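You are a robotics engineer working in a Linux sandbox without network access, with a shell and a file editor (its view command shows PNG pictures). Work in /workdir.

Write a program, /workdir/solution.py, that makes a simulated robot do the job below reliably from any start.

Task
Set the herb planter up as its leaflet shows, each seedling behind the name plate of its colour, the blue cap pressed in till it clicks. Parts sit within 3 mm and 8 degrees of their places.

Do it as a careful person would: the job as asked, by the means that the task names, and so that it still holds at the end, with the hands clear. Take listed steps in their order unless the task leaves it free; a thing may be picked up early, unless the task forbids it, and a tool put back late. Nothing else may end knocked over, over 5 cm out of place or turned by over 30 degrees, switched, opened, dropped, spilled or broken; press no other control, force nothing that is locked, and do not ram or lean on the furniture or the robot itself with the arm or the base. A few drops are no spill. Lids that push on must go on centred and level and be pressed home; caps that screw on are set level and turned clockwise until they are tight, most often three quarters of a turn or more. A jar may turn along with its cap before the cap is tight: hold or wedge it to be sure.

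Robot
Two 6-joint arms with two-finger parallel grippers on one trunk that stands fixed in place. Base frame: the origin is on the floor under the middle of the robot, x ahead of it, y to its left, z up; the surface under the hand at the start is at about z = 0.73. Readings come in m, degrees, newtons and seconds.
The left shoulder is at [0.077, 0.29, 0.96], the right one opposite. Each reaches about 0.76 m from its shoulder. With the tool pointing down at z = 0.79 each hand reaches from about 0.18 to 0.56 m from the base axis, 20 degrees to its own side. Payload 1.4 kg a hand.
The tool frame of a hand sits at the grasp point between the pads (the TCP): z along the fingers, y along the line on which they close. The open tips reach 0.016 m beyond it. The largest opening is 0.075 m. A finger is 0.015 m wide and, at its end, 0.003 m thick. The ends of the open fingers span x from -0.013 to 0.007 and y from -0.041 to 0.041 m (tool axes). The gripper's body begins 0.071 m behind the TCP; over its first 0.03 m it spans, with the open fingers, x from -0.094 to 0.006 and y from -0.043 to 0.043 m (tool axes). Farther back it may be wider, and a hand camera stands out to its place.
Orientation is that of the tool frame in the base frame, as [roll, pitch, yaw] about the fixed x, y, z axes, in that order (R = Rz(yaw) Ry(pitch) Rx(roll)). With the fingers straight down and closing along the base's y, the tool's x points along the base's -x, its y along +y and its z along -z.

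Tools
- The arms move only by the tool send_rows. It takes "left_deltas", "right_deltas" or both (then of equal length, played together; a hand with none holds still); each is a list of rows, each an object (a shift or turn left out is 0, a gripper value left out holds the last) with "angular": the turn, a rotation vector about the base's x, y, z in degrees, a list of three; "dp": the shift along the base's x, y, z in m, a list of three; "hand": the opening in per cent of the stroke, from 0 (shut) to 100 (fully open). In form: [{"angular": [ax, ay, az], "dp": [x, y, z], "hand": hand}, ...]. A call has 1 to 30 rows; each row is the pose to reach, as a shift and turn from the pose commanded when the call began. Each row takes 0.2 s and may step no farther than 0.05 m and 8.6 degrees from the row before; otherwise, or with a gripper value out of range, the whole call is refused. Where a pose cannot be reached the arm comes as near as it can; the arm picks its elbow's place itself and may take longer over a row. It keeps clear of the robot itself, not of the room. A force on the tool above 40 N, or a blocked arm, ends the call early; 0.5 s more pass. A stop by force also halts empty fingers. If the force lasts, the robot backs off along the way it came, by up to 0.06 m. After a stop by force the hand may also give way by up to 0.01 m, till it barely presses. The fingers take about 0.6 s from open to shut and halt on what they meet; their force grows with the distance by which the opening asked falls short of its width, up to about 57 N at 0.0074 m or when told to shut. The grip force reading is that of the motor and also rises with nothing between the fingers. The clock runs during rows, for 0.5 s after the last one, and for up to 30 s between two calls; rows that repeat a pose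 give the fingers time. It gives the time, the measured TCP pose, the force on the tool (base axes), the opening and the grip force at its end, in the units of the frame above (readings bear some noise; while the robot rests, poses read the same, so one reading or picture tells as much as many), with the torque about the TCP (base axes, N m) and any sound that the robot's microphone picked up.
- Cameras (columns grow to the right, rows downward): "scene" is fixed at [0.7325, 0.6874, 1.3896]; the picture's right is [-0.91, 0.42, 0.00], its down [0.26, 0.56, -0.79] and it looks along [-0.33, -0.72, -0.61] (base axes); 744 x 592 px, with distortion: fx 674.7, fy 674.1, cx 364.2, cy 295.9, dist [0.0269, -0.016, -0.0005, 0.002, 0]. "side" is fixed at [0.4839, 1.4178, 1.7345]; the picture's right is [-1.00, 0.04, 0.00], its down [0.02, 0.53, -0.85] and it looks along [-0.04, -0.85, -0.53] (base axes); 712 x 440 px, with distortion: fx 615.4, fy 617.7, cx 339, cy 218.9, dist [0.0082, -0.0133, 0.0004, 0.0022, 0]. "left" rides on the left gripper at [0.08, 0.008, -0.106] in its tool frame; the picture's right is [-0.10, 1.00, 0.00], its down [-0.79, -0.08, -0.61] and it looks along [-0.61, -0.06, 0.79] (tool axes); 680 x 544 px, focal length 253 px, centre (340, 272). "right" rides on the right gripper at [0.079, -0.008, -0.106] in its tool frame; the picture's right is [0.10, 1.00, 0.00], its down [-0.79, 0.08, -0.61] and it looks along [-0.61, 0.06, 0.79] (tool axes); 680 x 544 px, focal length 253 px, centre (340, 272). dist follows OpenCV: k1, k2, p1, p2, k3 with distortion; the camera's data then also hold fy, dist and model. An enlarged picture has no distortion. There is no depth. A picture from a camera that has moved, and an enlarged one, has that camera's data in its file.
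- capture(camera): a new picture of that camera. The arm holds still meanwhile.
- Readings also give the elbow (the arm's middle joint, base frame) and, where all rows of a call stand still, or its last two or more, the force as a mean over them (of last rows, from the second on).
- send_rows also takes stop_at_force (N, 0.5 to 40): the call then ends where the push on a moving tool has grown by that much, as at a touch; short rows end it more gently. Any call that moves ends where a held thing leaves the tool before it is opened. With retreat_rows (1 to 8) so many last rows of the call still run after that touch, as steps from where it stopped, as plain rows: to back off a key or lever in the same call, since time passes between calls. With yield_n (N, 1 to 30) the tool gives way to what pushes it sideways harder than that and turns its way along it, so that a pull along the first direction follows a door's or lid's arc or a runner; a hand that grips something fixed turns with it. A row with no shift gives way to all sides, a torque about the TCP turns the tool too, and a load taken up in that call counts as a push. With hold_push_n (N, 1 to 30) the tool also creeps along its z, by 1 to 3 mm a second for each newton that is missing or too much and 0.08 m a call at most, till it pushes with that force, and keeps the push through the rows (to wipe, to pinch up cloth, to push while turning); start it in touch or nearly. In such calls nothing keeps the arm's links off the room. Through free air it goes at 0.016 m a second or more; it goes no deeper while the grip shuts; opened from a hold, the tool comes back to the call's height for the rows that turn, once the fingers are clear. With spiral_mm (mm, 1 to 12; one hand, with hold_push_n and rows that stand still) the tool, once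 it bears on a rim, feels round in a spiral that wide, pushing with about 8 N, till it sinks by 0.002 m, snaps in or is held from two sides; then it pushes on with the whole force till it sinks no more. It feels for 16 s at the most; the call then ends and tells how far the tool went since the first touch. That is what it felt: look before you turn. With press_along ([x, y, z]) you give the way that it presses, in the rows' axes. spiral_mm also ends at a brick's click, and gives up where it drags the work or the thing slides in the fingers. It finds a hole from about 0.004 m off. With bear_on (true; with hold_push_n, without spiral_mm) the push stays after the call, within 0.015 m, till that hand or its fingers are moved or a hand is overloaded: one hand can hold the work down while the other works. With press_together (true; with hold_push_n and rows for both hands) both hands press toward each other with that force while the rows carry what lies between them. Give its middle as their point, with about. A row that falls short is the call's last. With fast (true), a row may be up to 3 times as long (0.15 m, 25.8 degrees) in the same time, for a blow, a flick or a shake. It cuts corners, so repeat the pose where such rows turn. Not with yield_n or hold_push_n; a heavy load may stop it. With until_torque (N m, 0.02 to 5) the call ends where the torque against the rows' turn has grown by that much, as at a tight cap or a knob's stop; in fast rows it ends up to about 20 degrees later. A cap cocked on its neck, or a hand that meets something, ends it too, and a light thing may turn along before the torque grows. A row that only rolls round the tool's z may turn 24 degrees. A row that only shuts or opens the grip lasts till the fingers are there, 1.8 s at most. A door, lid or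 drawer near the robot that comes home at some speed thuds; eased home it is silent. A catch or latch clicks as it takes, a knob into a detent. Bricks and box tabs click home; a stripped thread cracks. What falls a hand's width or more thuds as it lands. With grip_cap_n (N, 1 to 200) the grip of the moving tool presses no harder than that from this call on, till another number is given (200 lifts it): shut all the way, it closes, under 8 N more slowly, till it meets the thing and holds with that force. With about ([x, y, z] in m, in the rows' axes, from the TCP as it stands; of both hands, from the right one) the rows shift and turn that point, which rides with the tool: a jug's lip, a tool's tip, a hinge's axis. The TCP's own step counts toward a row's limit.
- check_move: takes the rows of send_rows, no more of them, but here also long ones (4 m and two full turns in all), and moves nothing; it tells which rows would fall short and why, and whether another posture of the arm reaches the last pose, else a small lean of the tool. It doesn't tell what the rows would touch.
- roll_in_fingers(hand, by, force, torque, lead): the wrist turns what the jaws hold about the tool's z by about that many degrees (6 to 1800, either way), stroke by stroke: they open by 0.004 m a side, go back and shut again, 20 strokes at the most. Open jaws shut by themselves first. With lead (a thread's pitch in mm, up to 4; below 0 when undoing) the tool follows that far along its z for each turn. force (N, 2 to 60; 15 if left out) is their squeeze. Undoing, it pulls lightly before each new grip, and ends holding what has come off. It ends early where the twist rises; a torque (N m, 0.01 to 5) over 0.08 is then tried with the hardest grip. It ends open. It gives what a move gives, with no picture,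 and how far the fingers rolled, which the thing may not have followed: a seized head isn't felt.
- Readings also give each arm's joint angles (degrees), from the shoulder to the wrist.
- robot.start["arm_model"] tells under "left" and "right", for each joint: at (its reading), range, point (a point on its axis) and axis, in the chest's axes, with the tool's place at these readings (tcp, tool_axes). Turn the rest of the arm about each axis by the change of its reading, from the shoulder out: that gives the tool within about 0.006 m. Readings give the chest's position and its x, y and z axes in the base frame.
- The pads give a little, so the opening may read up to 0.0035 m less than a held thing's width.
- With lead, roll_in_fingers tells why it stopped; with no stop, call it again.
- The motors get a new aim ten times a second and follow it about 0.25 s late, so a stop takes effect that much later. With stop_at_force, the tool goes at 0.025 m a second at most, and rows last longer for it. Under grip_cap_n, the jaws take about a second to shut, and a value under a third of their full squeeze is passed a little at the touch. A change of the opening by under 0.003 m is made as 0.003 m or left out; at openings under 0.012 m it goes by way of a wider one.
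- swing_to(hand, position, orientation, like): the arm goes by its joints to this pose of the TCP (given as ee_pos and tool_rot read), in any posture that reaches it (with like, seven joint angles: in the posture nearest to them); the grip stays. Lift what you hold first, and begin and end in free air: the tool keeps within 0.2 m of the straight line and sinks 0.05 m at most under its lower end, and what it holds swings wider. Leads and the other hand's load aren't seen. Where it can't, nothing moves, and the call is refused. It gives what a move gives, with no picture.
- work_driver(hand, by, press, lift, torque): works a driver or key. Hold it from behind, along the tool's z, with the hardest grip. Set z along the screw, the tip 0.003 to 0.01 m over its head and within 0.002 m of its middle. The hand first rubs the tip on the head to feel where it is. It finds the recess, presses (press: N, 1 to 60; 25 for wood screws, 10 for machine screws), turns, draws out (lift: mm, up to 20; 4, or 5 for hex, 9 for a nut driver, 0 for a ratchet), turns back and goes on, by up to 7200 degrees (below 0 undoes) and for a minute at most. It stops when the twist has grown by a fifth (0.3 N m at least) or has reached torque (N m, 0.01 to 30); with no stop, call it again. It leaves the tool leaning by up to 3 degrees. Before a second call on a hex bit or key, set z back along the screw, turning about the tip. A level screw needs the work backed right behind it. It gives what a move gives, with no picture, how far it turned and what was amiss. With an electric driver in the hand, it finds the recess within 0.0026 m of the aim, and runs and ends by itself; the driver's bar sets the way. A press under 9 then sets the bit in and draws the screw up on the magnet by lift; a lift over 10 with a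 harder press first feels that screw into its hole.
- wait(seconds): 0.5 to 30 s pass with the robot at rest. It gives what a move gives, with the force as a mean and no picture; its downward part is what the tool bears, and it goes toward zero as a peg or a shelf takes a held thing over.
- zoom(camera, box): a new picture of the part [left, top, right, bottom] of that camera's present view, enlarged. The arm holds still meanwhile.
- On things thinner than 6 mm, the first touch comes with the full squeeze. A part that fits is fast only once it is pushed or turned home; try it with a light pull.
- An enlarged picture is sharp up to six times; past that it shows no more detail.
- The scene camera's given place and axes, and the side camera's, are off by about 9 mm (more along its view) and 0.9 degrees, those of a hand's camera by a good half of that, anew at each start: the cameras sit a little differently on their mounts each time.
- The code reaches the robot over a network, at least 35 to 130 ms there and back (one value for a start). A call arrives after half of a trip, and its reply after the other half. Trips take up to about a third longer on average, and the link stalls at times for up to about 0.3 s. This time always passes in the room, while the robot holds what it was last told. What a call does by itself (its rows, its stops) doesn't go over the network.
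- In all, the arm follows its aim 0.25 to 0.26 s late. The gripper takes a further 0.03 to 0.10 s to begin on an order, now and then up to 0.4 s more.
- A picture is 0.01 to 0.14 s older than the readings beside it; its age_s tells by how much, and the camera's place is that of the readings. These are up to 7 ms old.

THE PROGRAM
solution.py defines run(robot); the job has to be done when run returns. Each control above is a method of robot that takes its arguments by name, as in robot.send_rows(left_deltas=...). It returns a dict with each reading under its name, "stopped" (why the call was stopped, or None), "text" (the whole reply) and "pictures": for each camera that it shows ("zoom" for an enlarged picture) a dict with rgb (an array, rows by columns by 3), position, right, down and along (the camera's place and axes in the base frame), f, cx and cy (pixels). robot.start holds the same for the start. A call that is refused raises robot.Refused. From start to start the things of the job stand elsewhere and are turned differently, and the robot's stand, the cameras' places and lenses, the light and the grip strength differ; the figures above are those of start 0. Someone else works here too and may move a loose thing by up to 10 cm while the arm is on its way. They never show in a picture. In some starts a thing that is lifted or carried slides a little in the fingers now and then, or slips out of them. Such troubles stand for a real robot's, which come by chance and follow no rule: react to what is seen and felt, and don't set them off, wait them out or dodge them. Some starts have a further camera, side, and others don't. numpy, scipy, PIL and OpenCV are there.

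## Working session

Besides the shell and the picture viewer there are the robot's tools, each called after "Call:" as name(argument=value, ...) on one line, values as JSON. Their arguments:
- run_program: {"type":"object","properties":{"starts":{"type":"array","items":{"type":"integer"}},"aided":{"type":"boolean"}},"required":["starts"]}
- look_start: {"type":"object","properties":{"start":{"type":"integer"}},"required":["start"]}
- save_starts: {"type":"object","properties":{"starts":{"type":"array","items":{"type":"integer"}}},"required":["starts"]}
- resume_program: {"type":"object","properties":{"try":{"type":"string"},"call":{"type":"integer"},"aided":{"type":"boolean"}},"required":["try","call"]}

Start 0 reads:
clock: 0.0
left_ee_pos: [0.3085, 0.1283, 0.9564]
left_tool_rot: [-179.4, 0.1, 179.4]
left_wrist_force: [-0.6, 0.5, 0.2]
left_wrist_torque: [0.0, 0.0, -0.01]
left_finger_gap: 0.075
left_grasp_force: 0.0
left_joint angles: [30.2, 14.5, 0.0, 93.6, 71.5, 89.6, 29.7]
left_elbow: [0.1339, 0.2569, 1.216]
right_ee_pos: [0.2675, -0.0608, 0.9766]
right_tool_rot: [179.7, 0.5, -179.4]
right_wrist_force: [-0.3, 1.5, 1.0]
right_wrist_torque: [0.02, -0.06, -0.01]
right_finger_gap: 0.075
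right_grasp_force: 0.1
right_joint angles: [43.7, 16.0, 0.0, 86.9, 76.5, 90.1, 43.1]
right_elbow: [0.1271, -0.236, 1.214]
chest position: [0.0002, -0.0001, 0.96]
chest axes: [[1.0, -0.0002, 0.0], [0.0002, 1.0, 0.0], [0.0, 0.0, 1.0]]
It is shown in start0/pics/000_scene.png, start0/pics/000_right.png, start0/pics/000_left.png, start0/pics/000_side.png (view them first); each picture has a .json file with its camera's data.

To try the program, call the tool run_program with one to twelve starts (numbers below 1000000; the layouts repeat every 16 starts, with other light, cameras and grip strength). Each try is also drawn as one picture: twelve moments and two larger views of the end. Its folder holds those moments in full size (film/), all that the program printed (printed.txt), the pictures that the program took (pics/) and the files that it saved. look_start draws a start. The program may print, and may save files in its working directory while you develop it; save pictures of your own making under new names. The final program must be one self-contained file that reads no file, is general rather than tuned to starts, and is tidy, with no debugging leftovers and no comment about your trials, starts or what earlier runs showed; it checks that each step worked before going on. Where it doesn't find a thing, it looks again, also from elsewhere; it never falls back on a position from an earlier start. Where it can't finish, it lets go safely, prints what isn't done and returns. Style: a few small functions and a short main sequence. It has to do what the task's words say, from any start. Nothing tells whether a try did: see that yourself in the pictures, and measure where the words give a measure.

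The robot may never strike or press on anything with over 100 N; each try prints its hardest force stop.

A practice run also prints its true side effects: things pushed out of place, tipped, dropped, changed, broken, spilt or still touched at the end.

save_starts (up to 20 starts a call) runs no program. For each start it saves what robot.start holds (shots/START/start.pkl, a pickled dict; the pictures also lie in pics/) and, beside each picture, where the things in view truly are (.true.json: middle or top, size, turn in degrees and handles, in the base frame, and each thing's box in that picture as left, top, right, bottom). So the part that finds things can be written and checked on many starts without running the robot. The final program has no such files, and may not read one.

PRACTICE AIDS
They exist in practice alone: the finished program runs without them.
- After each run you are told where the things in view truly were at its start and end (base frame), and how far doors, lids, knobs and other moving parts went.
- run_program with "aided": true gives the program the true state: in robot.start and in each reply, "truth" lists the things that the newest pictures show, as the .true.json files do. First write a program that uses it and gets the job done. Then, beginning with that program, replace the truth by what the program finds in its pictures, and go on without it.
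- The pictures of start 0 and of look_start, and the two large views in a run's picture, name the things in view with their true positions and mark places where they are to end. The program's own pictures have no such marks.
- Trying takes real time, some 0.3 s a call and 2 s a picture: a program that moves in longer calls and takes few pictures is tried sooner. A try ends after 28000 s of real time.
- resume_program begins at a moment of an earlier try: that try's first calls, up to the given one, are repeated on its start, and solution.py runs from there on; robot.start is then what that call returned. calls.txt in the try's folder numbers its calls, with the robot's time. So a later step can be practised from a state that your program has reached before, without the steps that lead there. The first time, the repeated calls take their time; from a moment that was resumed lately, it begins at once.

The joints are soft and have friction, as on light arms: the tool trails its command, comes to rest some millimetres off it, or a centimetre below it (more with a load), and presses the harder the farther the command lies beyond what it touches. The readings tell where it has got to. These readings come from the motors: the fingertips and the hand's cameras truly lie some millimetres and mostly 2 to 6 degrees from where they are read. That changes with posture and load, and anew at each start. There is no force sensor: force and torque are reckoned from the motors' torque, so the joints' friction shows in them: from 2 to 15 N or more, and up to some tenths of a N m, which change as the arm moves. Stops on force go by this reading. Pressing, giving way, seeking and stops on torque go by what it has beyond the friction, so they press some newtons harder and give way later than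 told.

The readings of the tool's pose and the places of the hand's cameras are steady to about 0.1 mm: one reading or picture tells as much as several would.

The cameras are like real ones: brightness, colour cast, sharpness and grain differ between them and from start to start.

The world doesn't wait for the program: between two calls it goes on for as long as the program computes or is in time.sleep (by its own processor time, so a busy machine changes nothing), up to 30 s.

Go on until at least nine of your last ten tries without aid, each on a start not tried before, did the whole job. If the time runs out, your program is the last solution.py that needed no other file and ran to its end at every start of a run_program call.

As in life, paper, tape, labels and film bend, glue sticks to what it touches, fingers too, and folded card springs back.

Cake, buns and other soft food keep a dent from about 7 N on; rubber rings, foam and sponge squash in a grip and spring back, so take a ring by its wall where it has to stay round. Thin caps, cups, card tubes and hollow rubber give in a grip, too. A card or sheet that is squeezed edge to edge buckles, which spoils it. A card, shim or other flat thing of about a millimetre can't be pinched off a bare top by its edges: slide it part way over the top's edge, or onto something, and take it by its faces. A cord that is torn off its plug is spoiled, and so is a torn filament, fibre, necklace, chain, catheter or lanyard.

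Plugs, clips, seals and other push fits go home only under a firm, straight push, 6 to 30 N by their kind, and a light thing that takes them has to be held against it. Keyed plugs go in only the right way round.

```bash
cd /workdir; ls -laR . | head -50; cat start0/pics/*.json; nproc; free -g; python3 -c "import cv2, numpy, scipy; print(cv2.__version__, numpy.__version__, scipy.__version__)"; python3 --version
```

```text
.:
total 16
drwxr-xr-x  4 agent agent 4096 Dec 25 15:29 .
drwxr-xr-x 22 root  root  4096 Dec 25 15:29 ..
drwxr-xr-x  2 agent agent 4096 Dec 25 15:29 pics
drwxr-xr-x  3 agent agent 4096 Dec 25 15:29 start0

./pics:
total 8
drwxr-xr-x 2 agent agent 4096 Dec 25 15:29 .
drwxr-xr-x 4 agent agent 4096 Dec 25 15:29 ..

./start0:
total 12
drwxr-xr-x 3 agent agent 4096 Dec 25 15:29 .
drwxr-xr-x 4 agent agent 4096 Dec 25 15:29 ..
drwxr-xr-x 2 agent agent 4096 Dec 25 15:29 pics

./start0/pics:
total 2152
drwxr-xr-x 2 agent agent   4096 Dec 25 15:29 .
drwxr-xr-x 3 agent agent   4096 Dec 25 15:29 ..
-rw-r--r-- 1 agent agent    197 Jan  1  1970 000_left.json
-rw-r--r-- 1 agent agent 580686 Jan  1  1970 000_left.png
-rw-r--r-- 1 agent agent    198 Jan  1  1970 000_right.json
-rw-r--r-- 1 agent agent 430178 Jan  1  1970 000_right.png
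-rw-r--r-- 1 agent agent    272 Jan  1  1970 000_scene.json
-rw-r--r-- 1 agent agent 699000 Jan  1  1970 000_scene.png
-rw-r--r-- 1 agent agent    275 Jan  1  1970 000_side.json
-rw-r--r-- 1 agent agent 461217 Jan  1  1970 000_side.png
{"position": [0.2288, 0.1384, 1.0625], "right": [0.107, 0.9942, -0.011], "down": [0.7855, -0.0777, 0.614], "along": [0.6095, -0.0743, -0.7893], "f": 253.2, "cx": 340.0, "cy": 272.0, "age_s": 0.026}{"position": [0.1878, -0.0699, 1.0819], "right": [-0.108, 0.9941, 0.0021], "down": [0.7818, 0.0837, 0.6179], "along": [0.6141, 0.0684, -0.7863], "f": 253.2, "cx": 340.0, "cy": 272.0, "age_s": 0.025}{"position": [0.7325, 0.6874, 1.3896], "right": [-0.9077, 0.4197, 0.0], "down": [0.258, 0.5579, -0.7888], "along": [-0.331, -0.716, -0.6147], "f": 674.7, "cx": 364.2, "cy": 295.9, "fy": 674.1, "dist": [0.0269, -0.016, -0.0005, 0.002, 0], "model": "radial", "age_s": 0.023}{"position": [0.4839, 1.4178, 1.7345], "right": [-0.9991, 0.043, 0.0], "down": [0.0226, 0.5256, -0.8504], "along": [-0.0366, -0.8497, -0.5261], "f": 615.4, "cx": 339.0, "cy": 218.9, "fy": 617.7, "dist": [0.0082, -0.0133, 0.0004, 0.0022, 0], "model": "radial", "age_s": 0.044}2
               total        used        free      shared  buff/cache   available
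Mem:               3           0           3           0           0           3
Swap:              0           0           0
4.12.0 2.3.5 1.16.1
Python 3.13.15
```

View /workdir/start0/pics/000_scene.png

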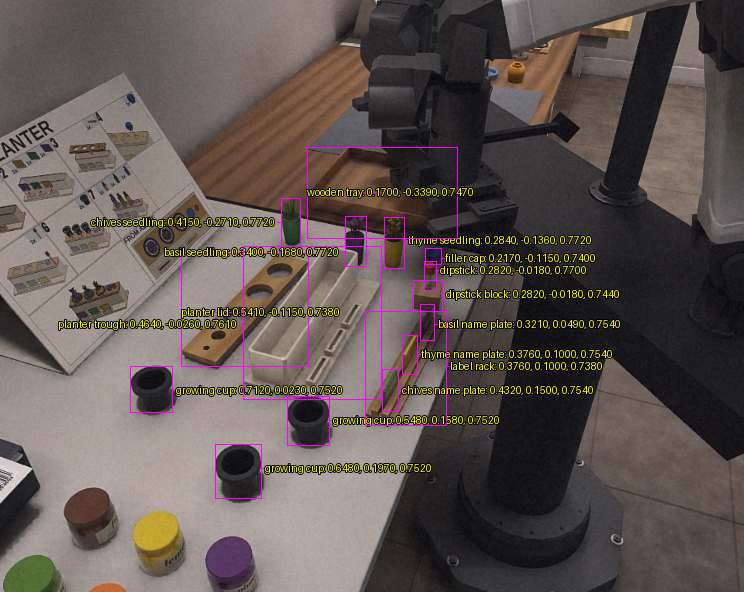

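View /workdir/start0/pics/000_right.png

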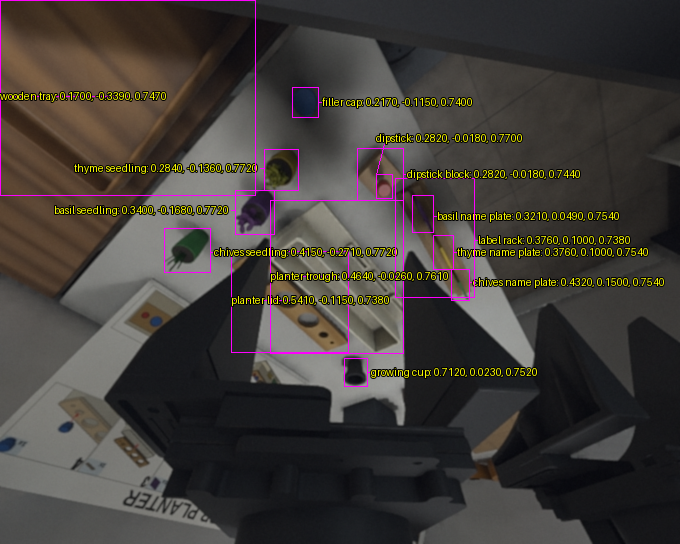

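View /workdir/start0/pics/000_left.png

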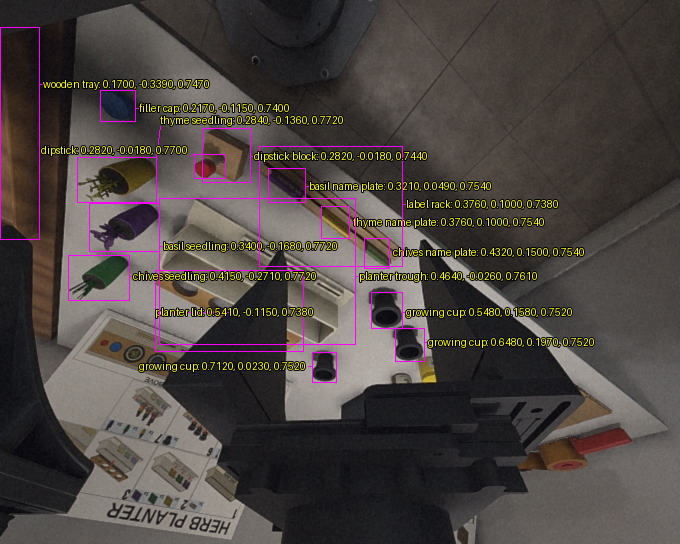

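View /workdir/start0/pics/000_side.png

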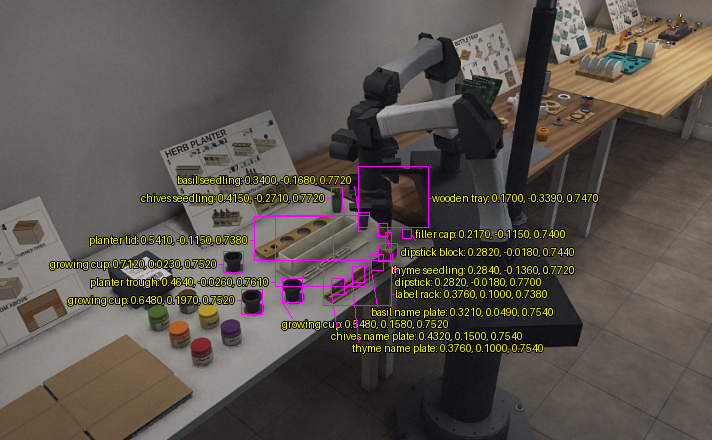

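Call:
save_starts(starts=[0,1,2,3,4,5,6,7,8,9,10,11,12,13,14,15])

```text
shots/0: start.pkl, pics/000_scene.true.json, pics/000_right.true.json, pics/000_left.true.json, pics/000_side.true.json
shots/1: start.pkl, pics/000_scene.true.json, pics/000_right.true.json, pics/000_left.true.json, pics/000_side.true.json
shots/2: start.pkl, pics/000_scene.true.json, pics/000_right.true.json, pics/000_left.true.json, pics/000_side.true.json
shots/3: start.pkl, pics/000_scene.true.json, pics/000_right.true.json, pics/000_left.true.json, pics/000_side.true.json
shots/4: start.pkl, pics/000_scene.true.json, pics/000_right.true.json, pics/000_left.true.json, pics/000_side.true.json
shots/5: start.pkl, pics/000_scene.true.json, pics/000_right.true.json, pics/000_left.true.json, pics/000_side.true.json
shots/6: start.pkl, pics/000_scene.true.json, pics/000_right.true.json, pics/000_left.true.json, pics/000_side.true.json
shots/7: start.pkl, pics/000_scene.true.json, pics/000_right.true.json, pics/000_left.true.json, pics/000_side.true.json
shots/8: start.pkl, pics/000_scene.true.json, pics/000_right.true.json, pics/000_left.true.json, pics/000_side.true.json
shots/9: start.pkl, pics/000_scene.true.json, pics/000_right.true.json, pics/000_left.true.json, pics/000_side.true.json
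shots/10: start.pkl, pics/000_scene.true.json, pics/000_right.true.json, pics/000_left.true.json, pics/000_side.true.json
shots/11: start.pkl, pics/000_scene.true.json, pics/000_right.true.json, pics/000_left.true.json, pics/000_side.true.json
shots/12: start.pkl, pics/000_scene.true.json, pics/000_right.true.json, pics/000_left.true.json, pics/000_side.true.json
shots/13: start.pkl, pics/000_scene.true.json, pics/000_right.true.json, pics/000_left.true.json, pics/000_side.true.json
shots/14: start.pkl, pics/000_scene.true.json, pics/000_right.true.json, pics/000_left.true.json, pics/000_side.true.json
shots/15: start.pkl, pics/000_scene.true.json, pics/000_right.true.json, pics/000_left.true.json, pics/000_side.true.json
```

```bash
cd /workdir; ls shots/0 shots/0/pics; cat shots/0/pics/000_scene.true.json | head -c 6000; python3 -c "
import pickle
d=pickle.load(open('shots/0/start.pkl','rb'))
for k,v in d.items():
    if k=='pictures':
        for c,p in v.items(): print(c,{a:(b if a!='rgb' else b.shape) for a,b in p.items()})
    else: print(k, repr(v))
"
```

```text
shots/0:
pics
start.pkl

shots/0/pics:
000_left.json
000_left.png
000_left.true.json
000_right.json
000_right.png
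000_right.true.json
000_scene.json
000_scene.png
000_scene.true.json
000_side.json
000_side.png
000_side.true.json
{"time_s": 0.0, "things": [{"name": "planter lid", "centre": [0.541, -0.115, 0.738], "size": [0.27, 0.058, 0.016], "yaw": 41.0, "tilt": 0, "foot_top_z": [0.73, 0.746], "box": [181, 253, 308, 366]}, {"name": "growing cup", "centre": [0.648, 0.197, 0.752], "size": [0.051, 0.051, 0.044], "yaw": 88.0, "tilt": 0, "foot_top_z": [0.73, 0.774], "box": [215, 444, 261, 498]}, {"name": "basil seedling", "centre": [0.34, -0.168, 0.772], "size": [0.032, 0.032, 0.085], "yaw": 163.0, "tilt": 0, "foot_top_z": [0.73, 0.815], "box": [345, 216, 366, 266]}, {"name": "basil name plate", "centre": [0.321, 0.049, 0.754], "size": [0.044, 0.004, 0.036], "yaw": -138.0, "tilt": 0, "foot_top_z": [0.736, 0.772], "box": [420, 304, 434, 340]}, {"name": "growing cup", "centre": [0.548, 0.158, 0.752], "size": [0.051, 0.051, 0.044], "yaw": -19.0, "tilt": 0, "foot_top_z": [0.73, 0.774], "box": [287, 396, 329, 445]}, {"name": "chives seedling", "centre": [0.415, -0.271, 0.772], "size": [0.032, 0.032, 0.085], "yaw": -166.0, "tilt": 0, "foot_top_z": [0.73, 0.815], "box": [281, 198, 300, 246]}, {"name": "chives name plate", "centre": [0.432, 0.15, 0.754], "size": [0.044, 0.004, 0.036], "yaw": -138.0, "tilt": 0, "foot_top_z": [0.736, 0.772], "box": [382, 369, 398, 411]}, {"name": "growing cup", "centre": [0.712, 0.023, 0.752], "size": [0.051, 0.051, 0.044], "yaw": 175.0, "tilt": 0, "foot_top_z": [0.73, 0.774], "box": [130, 366, 172, 412]}, {"name": "thyme seedling", "centre": [0.284, -0.136, 0.772], "size": [0.032, 0.032, 0.085], "yaw": -150.0, "tilt": 0, "foot_top_z": [0.73, 0.815], "box": [384, 217, 404, 268]}, {"name": "thyme name plate", "centre": [0.376, 0.1, 0.754], "size": [0.044, 0.004, 0.036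], "yaw": -138.0, "tilt": 0, "foot_top_z": [0.736, 0.772], "box": [402, 335, 417, 374]}, {"name": "dipstick", "centre": [0.282, -0.018, 0.77], "size": [0.016, 0.016, 0.068], "yaw": -126.0, "tilt": 0, "foot_top_z": [0.736, 0.804], "box": [424, 261, 436, 290]}, {"name": "filler cap", "centre": [0.217, -0.115, 0.74], "size": [0.027, 0.027, 0.02], "yaw": 85.0, "tilt": 0, "foot_top_z": [0.73, 0.75], "box": [425, 248, 441, 264]}, {"name": "label rack", "centre": [0.376, 0.1, 0.738], "size": [0.22, 0.04, 0.016], "yaw": -138.0, "tilt": 0, "foot_top_z": [0.73, 0.746], "box": [365, 311, 446, 425]}, {"name": "dipstick block", "centre": [0.282, -0.018, 0.744], "size": [0.04, 0.04, 0.028], "yaw": -126.0, "tilt": 0, "foot_top_z": [0.73, 0.758], "box": [413, 280, 442, 311]}, {"name": "planter trough", "centre": [0.464, -0.026, 0.761], "size": [0.28, 0.104, 0.062], "yaw": -135.0, "tilt": 0, "foot_top_z": [0.73, 0.792], "box": [243, 246, 381, 399]}, {"name": "wooden tray", "centre": [0.17, -0.339, 0.747], "size": [0.225, 0.3, 0.035], "yaw": -135.0, "tilt": 0, "foot_top_z": [0.73, 0.765], "box": [307, 147, 457, 238]}]}stopped None
text 'clock: 0.0\nleft_ee_pos: [0.3085, 0.1283, 0.9564]\nleft_tool_rot: [-179.4, 0.1, 179.4]\nleft_wrist_force: [-0.6, 0.5, 0.2]\nleft_wrist_torque: [0.0, 0.0, -0.01]\nleft_finger_gap: 0.075\nleft_grasp_force: 0.0\nleft_joint angles: [30.2, 14.5, 0.0, 93.6, 71.5, 89.6, 29.7]\nleft_elbow: [0.1339, 0.2569, 1.216]\nright_ee_pos: [0.2675, -0.0608, 0.9766]\nright_tool_rot: [179.7, 0.5, -179.4]\nright_wrist_force: [-0.3, 1.5, 1.0]\nright_wrist_torque: [0.02, -0.06, -0.01]\nright_finger_gap: 0.075\nright_grasp_force: 0.1\nright_joint angles: [43.7, 16.0, 0.0, 86.9, 76.5, 90.1, 43.1]\nright_elbow: [0.1271, -0.236, 1.214]\nchest position: [0.0002, -0.0001, 0.96]\nchest axes: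 [[1.0, -0.0002, 0.0], [0.0002, 1.0, 0.0], [0.0, 0.0, 1.0]]'
clock 0.0
left_ee_pos [0.3085, 0.1283, 0.9564]
left_tool_rot [-179.4, 0.1, 179.4]
left_wrist_force [-0.6, 0.5, 0.2]
left_wrist_torque [0.0, 0.0, -0.01]
left_finger_gap 0.075
left_grasp_force 0.0
left_joint angles [30.2, 14.5, 0.0, 93.6, 71.5, 89.6, 29.7]
left_elbow [0.1339, 0.2569, 1.216]
right_ee_pos [0.2675, -0.0608, 0.9766]
right_tool_rot [179.7, 0.5, -179.4]
right_wrist_force [-0.3, 1.5, 1.0]
right_wrist_torque [0.02, -0.06, -0.01]
right_finger_gap 0.075
right_grasp_force 0.1
right_joint angles [43.7, 16.0, 0.0, 86.9, 76.5, 90.1, 43.1]
right_elbow [0.1271, -0.236, 1.214]
chest position [0.0002, -0.0001, 0.96]
chest axes [[1.0, -0.0002, 0.0], [0.0002, 1.0, 0.0], [0.0, 0.0, 1.0]]
scene {'position': array([0.7325, 0.6874, 1.3896]), 'right': array([-0.9077,  0.4197,  0.    ]), 'down': array([ 0.258 ,  0.5579, -0.7888]), 'along': array([-0.331 , -0.716 , -0.6147]), 'f': 674.7, 'cx': 364.2, 'cy': 295.9, 'fy': 674.1, 'dist': array([ 0.0269, -0.016 , -0.0005,  0.002 ,  0.    ]), 'model': 'radial', 'age_s': 0.023, 'rgb': (592, 744, 3)}
right {'position': array([ 0.1878, -0.0699,  1.0819]), 'right': array([-0.108 ,  0.9941,  0.0021]), 'down': array([0.7818, 0.0837, 0.6179]), 'along': array([ 0.6141,  0.0684, -0.7863]), 'f': 253.2, 'cx': 340.0, 'cy': 272.0, 'age_s': 0.025, 'rgb': (544, 680, 3)}
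left {'position': array([0.2288, 0.1384, 1.0625]), 'right': array([ 0.107 ,  0.9942, -0.011 ]), 'down': array([ 0.7855, -0.0777,  0.614 ]), 'along': array([ 0.6095, -0.0743, -0.7893]), 'f': 253.2, 'cx': 340.0, 'cy': 272.0, 'age_s': 0.026, 'rgb': (544, 680, 3)}
side {'position': array([0.4839, 1.4178, 1.7345]), 'right': array([-0.9991,  0.043 ,  0.    ]), 'down': array([ 0.0226,  0.5256, -0.8504]), 'along': array([-0.0366, -0.8497, -0.5261]), 'f': 615.4, 'cx': 339.0, 'cy': 218.9, 'fy': 617.7, 'dist': array([ 0.0082, -0.0133,  0.0004,  0.0022,  0.    ]), 'model': 'radial', 'age_s': 0.044, 'rgb': (440, 712, 3)}
arm_model {'left': {'at': [30.25, 14.49, 0.0, 93.56, 71.54, 89.58, 29.67], 'range': [[-148.0, 173.0], [-88.0, 118.0], [0.0, 0.0], [2.0, 175.0], [-88.0, 88.0], [2.0, 178.0], [-118.0, 118.0]], 'point': [[0.06, 0.3, -0.0409], [0.0773, 0.2899, 0.0], [0.0773, 0.2899, 0.0], [0.1343, 0.2566, 0.2556], [0.3516, 0.1299, 0.2367], [0.3862, 0.1098, 0.163], [0.3522, 0.1293, 0.1274]], 'axis': [[0.0, 0.0, -1.0], [0.5038, 0.8638, 0.0], [0.0, 0.0, 0.0], [0.5038, 0.8638, 0.0], [0.5038, 0.8638, 0.0], [0.8638, -0.5038, 0.0071], [-0.0025, 0.0099, 0.9999]], 'slides': [False, False, False, False, False, False, False], 'tcp': [0.3085, 0.1285, -0.0037], 'tool_axes': [[-0.9999, 0.0101, -0.0026], [0.0101, 0.9999, -0.0099], [0.0025, -0.0099, -0.9999]]}, 'right': {'at': [43.67, 16.04, 0.0, 86.93, 76.51, 90.12, 43.1], 'range': [[-148.0, 173.0], [-88.0, 118.0], [0.0, 0.0], [2.0, 175.0], [-88.0, 88.0], [2.0, 178.0], [-118.0, 118.0]], 'point': [[0.06, -0.3, -0.0409], [0.0744, -0.2862, 0.0], [0.0744, -0.2862, 0.0], [0.1272, -0.2358, 0.2537], [0.3096, -0.0616, 0.2572], [0.3387, -0.0339, 0.1836], [0.3104, -0.061, 0.1479]], 'axis': [[0.0, 0.0, 1.0], [-0.6905, 0.7233, 0.0], [0.0, 0.0, 0.0], [-0.6905, 0.7233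, 0.0], [-0.6905, 0.7233, 0.0], [-0.7233, -0.6905, -0.0092], [0.0081, 0.0048, -1.0]], 'slides': [False, False, False, False, False, False, False], 'tcp': [0.2675, -0.0608, 0.0166], 'tool_axes': [[-0.9999, -0.01, -0.0082], [-0.01, 0.9999, 0.0047], [0.0081, 0.0048, -1.0]]}}
```

```bash
cd /workdir; mkdir -p tmp; cat > tmp/montage.py <<'E'
import pickle, numpy as np, cv2, sys
cam=sys.argv[1]; ids=[int(a) for a in sys.argv[3:]]
ims=[]
for i in ids:
    d=pickle.load(open(f'shots/{i}/start.pkl','rb'))
    if cam in d['pictures']:
        im=d['pictures'][cam]['rgb'][:,:,::-1].copy()
    else: im=np.zeros((592,744,3),np.uint8)
    im=cv2.resize(im,(744,592))
    cv2.putText(im,str(i),(10,30),0,1,(0,255,255),2)
    ims.append(im)
while len(ims)%2: ims.append(ims[0]*0)
cv2.imwrite(sys.argv[2],np.vstack([np.hstack(ims[i:i+2]) for i in range(0,len(ims),2)]))
E
python3 tmp/montage.py scene tmp/m0.png 0 1 2 3; python3 tmp/montage.py scene tmp/m1.png 4 5 6 7;python3 tmp/montage.py scene tmp/m2.png 8 9 10 11;python3 tmp/montage.py scene tmp/m3.png 12 13 14 15
python3 - <<'E'
import json,glob,pickle
for i in range(16):
    th={}
    for f in glob.glob(f'shots/{i}/pics/*.true.json'):
        for t in json.load(open(f))['things']:
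            th[(t['name'],tuple(t['centre']))]=t
    d=pickle.load(open(f'shots/{i}/start.pkl','rb'))
    print(i, d['left_ee_pos'], d['right_ee_pos'], d['pictures']['scene']['position'], d['pictures']['scene']['rgb'].shape, list(d['pictures']), d['chest position'])
    if i<4:
      for k in sorted(th): print('   ',k[0],th[k]['centre'],th[k]['size'],th[k]['yaw'])
E
```

```text
0 [0.3085, 0.1283, 0.9564] [0.2675, -0.0608, 0.9766] [0.7325 0.6874 1.3896] (592, 744, 3) ['scene', 'right', 'left', 'side'] [0.0002, -0.0001, 0.96]
    basil name plate [0.321, 0.049, 0.754] [0.044, 0.004, 0.036] -138.0
    basil seedling [0.34, -0.168, 0.772] [0.032, 0.032, 0.085] 163.0
    chives name plate [0.432, 0.15, 0.754] [0.044, 0.004, 0.036] -138.0
    chives seedling [0.415, -0.271, 0.772] [0.032, 0.032, 0.085] -166.0
    dipstick [0.282, -0.018, 0.77] [0.016, 0.016, 0.068] -126.0
    dipstick block [0.282, -0.018, 0.744] [0.04, 0.04, 0.028] -126.0
    filler cap [0.217, -0.115, 0.74] [0.027, 0.027, 0.02] 85.0
    growing cup [0.548, 0.158, 0.752] [0.051, 0.051, 0.044] -19.0
    growing cup [0.648, 0.197, 0.752] [0.051, 0.051, 0.044] 88.0
    growing cup [0.712, 0.023, 0.752] [0.051, 0.051, 0.044] 175.0
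    label rack [0.376, 0.1, 0.738] [0.22, 0.04, 0.016] -138.0
    planter lid [0.541, -0.115, 0.738] [0.27, 0.058, 0.016] 41.0
    planter trough [0.464, -0.026, 0.761] [0.28, 0.104, 0.062] -135.0
    thyme name plate [0.376, 0.1, 0.754] [0.044, 0.004, 0.036] -138.0
    thyme seedling [0.284, -0.136, 0.772] [0.032, 0.032, 0.085] -150.0
    wooden tray [0.17, -0.339, 0.747] [0.225, 0.3, 0.035] -135.0
1 [0.299, 0.1494, 0.9794] [0.3088, -0.1284, 1.0023] [ 0.6581 -1.1108  2.0909] (592, 744, 3) ['scene', 'right', 'left', 'side'] [0.0001, -0.0001, 0.96]
    basil name plate [0.4, -0.103, 0.754] [0.044, 0.004, 0.036] -57.0
    basil seedling [0.63, -0.11, 0.772] [0.032, 0.032, 0.085] -76.0
    chives name plate [0.319, 0.024, 0.754] [0.044, 0.004, 0.036] -57.0
    chives seedling [0.722, -0.089, 0.772] [0.032, 0.032, 0.085] -65.0
    dipstick [0.497, -0.14, 0.77] [0.016, 0.016, 0.068] -22.0
    fig jar [0.272, 0.35, 0.753] [0.048, 0.048, 0.046] -27.0
    filler cap [0.512, -0.232, 0.74] [0.027, 0.027, 0.02] -10.0
    growing cup [0.226, 0.096, 0.752] [0.051, 0.051, 0.044] -73.0
    growing cup [0.303, 0.157, 0.752] [0.051, 0.051, 0.044] -87.0
    growing cup [0.461, 0.215, 0.752] [0.051, 0.051, 0.044] -85.0
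    label rack [0.36, -0.039, 0.738] [0.22, 0.04, 0.016] -57.0
    lemon jar [0.212, 0.29, 0.753] [0.048, 0.048, 0.046] -45.0
    planter lid [0.686, 0.042, 0.738] [0.27, 0.058, 0.016] 134.0
    plum jar [0.152, 0.23, 0.753] [0.048, 0.048, 0.046] -63.0
    thyme name plate [0.36, -0.039, 0.754] [0.044, 0.004, 0.036] -57.0
    thyme seedling [0.57, -0.162, 0.772] [0.032, 0.032, 0.085] -67.0
2 [0.2985, 0.1536, 0.9799] [0.3206, -0.0988, 0.9563] [0.7367 0.6102 1.4273] (592, 744, 3) ['scene', 'right', 'left', 'side'] [-0.0001, -0.0, 0.9601]
    basil name plate [0.346, 0.056, 0.754] [0.044, 0.004, 0.036] -132.0
    basil seedling [0.355, -0.177, 0.772] [0.032, 0.032, 0.085] 2.0
    chives name plate [0.445, 0.169, 0.754] [0.044, 0.004, 0.036] -132.0
    chives seedling [0.314, -0.237, 0.772] [0.032, 0.032, 0.085] -131.0
    dipstick [0.275, 0.0, 0.77] [0.016, 0.016, 0.068] -147.0
    dipstick block [0.275, 0.0, 0.744] [0.04, 0.04, 0.028] -147.0
    filler cap [0.224, -0.044, 0.74] [0.027, 0.027, 0.02] 78.0
    growing cup [0.605, 0.104, 0.752] [0.051, 0.051, 0.044] -69.0
    growing cup [0.727, 0.159, 0.752] [0.051, 0.051, 0.044] 47.0
    growing cup [0.733, 0.061, 0.752] [0.051, 0.051, 0.044] -33.0
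    label rack [0.396, 0.113, 0.738] [0.22, 0.04, 0.016] -132.0
    planter lid [0.548, -0.139, 0.738] [0.27, 0.058, 0.016] -150.0
    planter trough [0.464, -0.026, 0.761] [0.28, 0.104, 0.062] -135.0
    thyme name plate [0.396, 0.113, 0.754] [0.044, 0.004, 0.036] -132.0
    thyme seedling [0.274, -0.188, 0.772] [0.032, 0.032, 0.085] -122.0
    wooden tray [0.17, -0.339, 0.747] [0.225, 0.3, 0.035] -135.0
3 [0.3113, 0.1215, 1.0013] [0.263, -0.459, 0.955] [ 0.7667 -0.6589  1.5046] (592, 744, 3) ['scene', 'right', 'left', 'side'] [0.0002, -0.0, 0.96]
    basil name plate [0.467, -0.103, 0.754] [0.044, 0.004, 0.036] -45.0
    basil seedling [0.712, -0.113, 0.772] [0.032, 0.032, 0.085] -75.0
    chives name plate [0.361, 0.003, 0.754] [0.044, 0.004, 0.036] -45.0
    chives seedling [0.753, -0.066, 0.772] [0.032, 0.032, 0.085] -87.0
    dipstick [0.521, -0.165, 0.77] [0.016, 0.016, 0.068] -30.0
    filler cap [0.52, -0.082, 0.74] [0.027, 0.027, 0.02] -34.0
    growing cup [0.295, 0.153, 0.752] [0.051, 0.051, 0.044] -88.0
    growing cup [0.413, 0.315, 0.752] [0.051, 0.051, 0.044] -113.0
    growing cup [0.739, 0.132, 0.752] [0.051, 0.051, 0.044] 137.0
    label rack [0.414, -0.05, 0.738] [0.22, 0.04, 0.016] -45.0
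    lemon jar [0.247, 0.325, 0.753] [0.048, 0.048, 0.046] -45.0
    planter lid [0.583, 0.15, 0.738] [0.27, 0.058, 0.016] -46.0
    planter trough [0.52, 0.04, 0.761] [0.28, 0.104, 0.062] -45.0
    plum jar [0.187, 0.265, 0.753] [0.048, 0.048, 0.046] -63.0
    thyme name plate [0.414, -0.05, 0.754] [0.044, 0.004, 0.036] -45.0
    thyme seedling [0.609, -0.131, 0.772] [0.032, 0.032, 0.085] -30.0
4 [0.3089, 0.1278, 0.9831] [0.3578, -0.1678, 0.9563] [ 0.9895 -0.1472  1.5269] (592, 744, 3) ['scene', 'right', 'left', 'side'] [0.0, 0.0002, 0.9599]
5 [0.3145, 0.1126, 0.9563] [0.2348, -0.4887, 1.0017] [ 0.7179 -0.7447  1.5202] (592, 744, 3) ['scene', 'right', 'left', 'side'] [-0.0001, 0.0001, 0.9602]
6 [0.3074, 0.1297, 0.9561] [0.2655, -0.4528, 1.0218] [0.8717 0.8629 1.5319] (592, 744, 3) ['scene', 'right', 'left', 'side'] [0.0, -0.0, 0.9601]
7 [0.349, 0.1848, 0.9564] [0.3125, -0.1185, 0.9568] [0.1258 0.9107 1.6947] (592, 744, 3) ['scene', 'right', 'left', 'side'] [-0.0001, -0.0001, 0.9599]
8 [0.3077, 0.1348, 1.0075] [0.2972, -0.1523, 1.0152] [-0.0237 -0.6133  1.383 ] (592, 744, 3) ['scene', 'right', 'left', 'side'] [0.0, 0.0, 0.9599]
9 [0.3409, 0.2025, 0.9562] [0.2859, -0.4197, 0.9561] [ 0.852  -0.8041  1.7154] (592, 744, 3) ['scene', 'right', 'left', 'side'] [-0.0001, -0.0001, 0.9601]
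10 [0.3035, 0.1383, 1.015] [0.2652, -0.452, 1.0015] [ 0.7397 -0.4867  1.6241] (592, 744, 3) ['scene', 'right', 'left', 'side'] [0.0001, -0.0002, 0.9599]
11 [0.3264, 0.224, 0.9822] [0.2766, -0.4321, 0.9547] [ 0.371  -0.5516  1.6292] (592, 744, 3) ['scene', 'right', 'left', 'side'] [0.0001, 0.0001, 0.96]
12 [0.328, 0.2218, 0.9563] [0.2809, -0.4266, 0.9551] [ 0.706  -0.638   1.4098] (592, 744, 3) ['scene', 'right', 'left', 'side'] [-0.0, -0.0, 0.96]
13 [0.3074, 0.1293, 0.9565] [0.2644, -0.0774, 1.0129] [0.6871 1.0257 1.4906] (592, 744, 3) ['scene', 'right', 'left', 'side'] [-0.0001, -0.0002, 0.96]
14 [0.3077, 0.1287, 1.001] [0.3137, -0.1153, 0.9567] [ 0.8661 -0.5797  1.34  ] (592, 744, 3) ['scene', 'right', 'left', 'side'] [-0.0, 0.0001, 0.96]
15 [0.3075, 0.1291, 1.0019] [0.3232, -0.0881, 0.9568] [0.5428 0.6392 1.4673] (592, 744, 3) ['scene', 'right', 'left', 'side'] [-0.0001, -0.0, 0.96]
```

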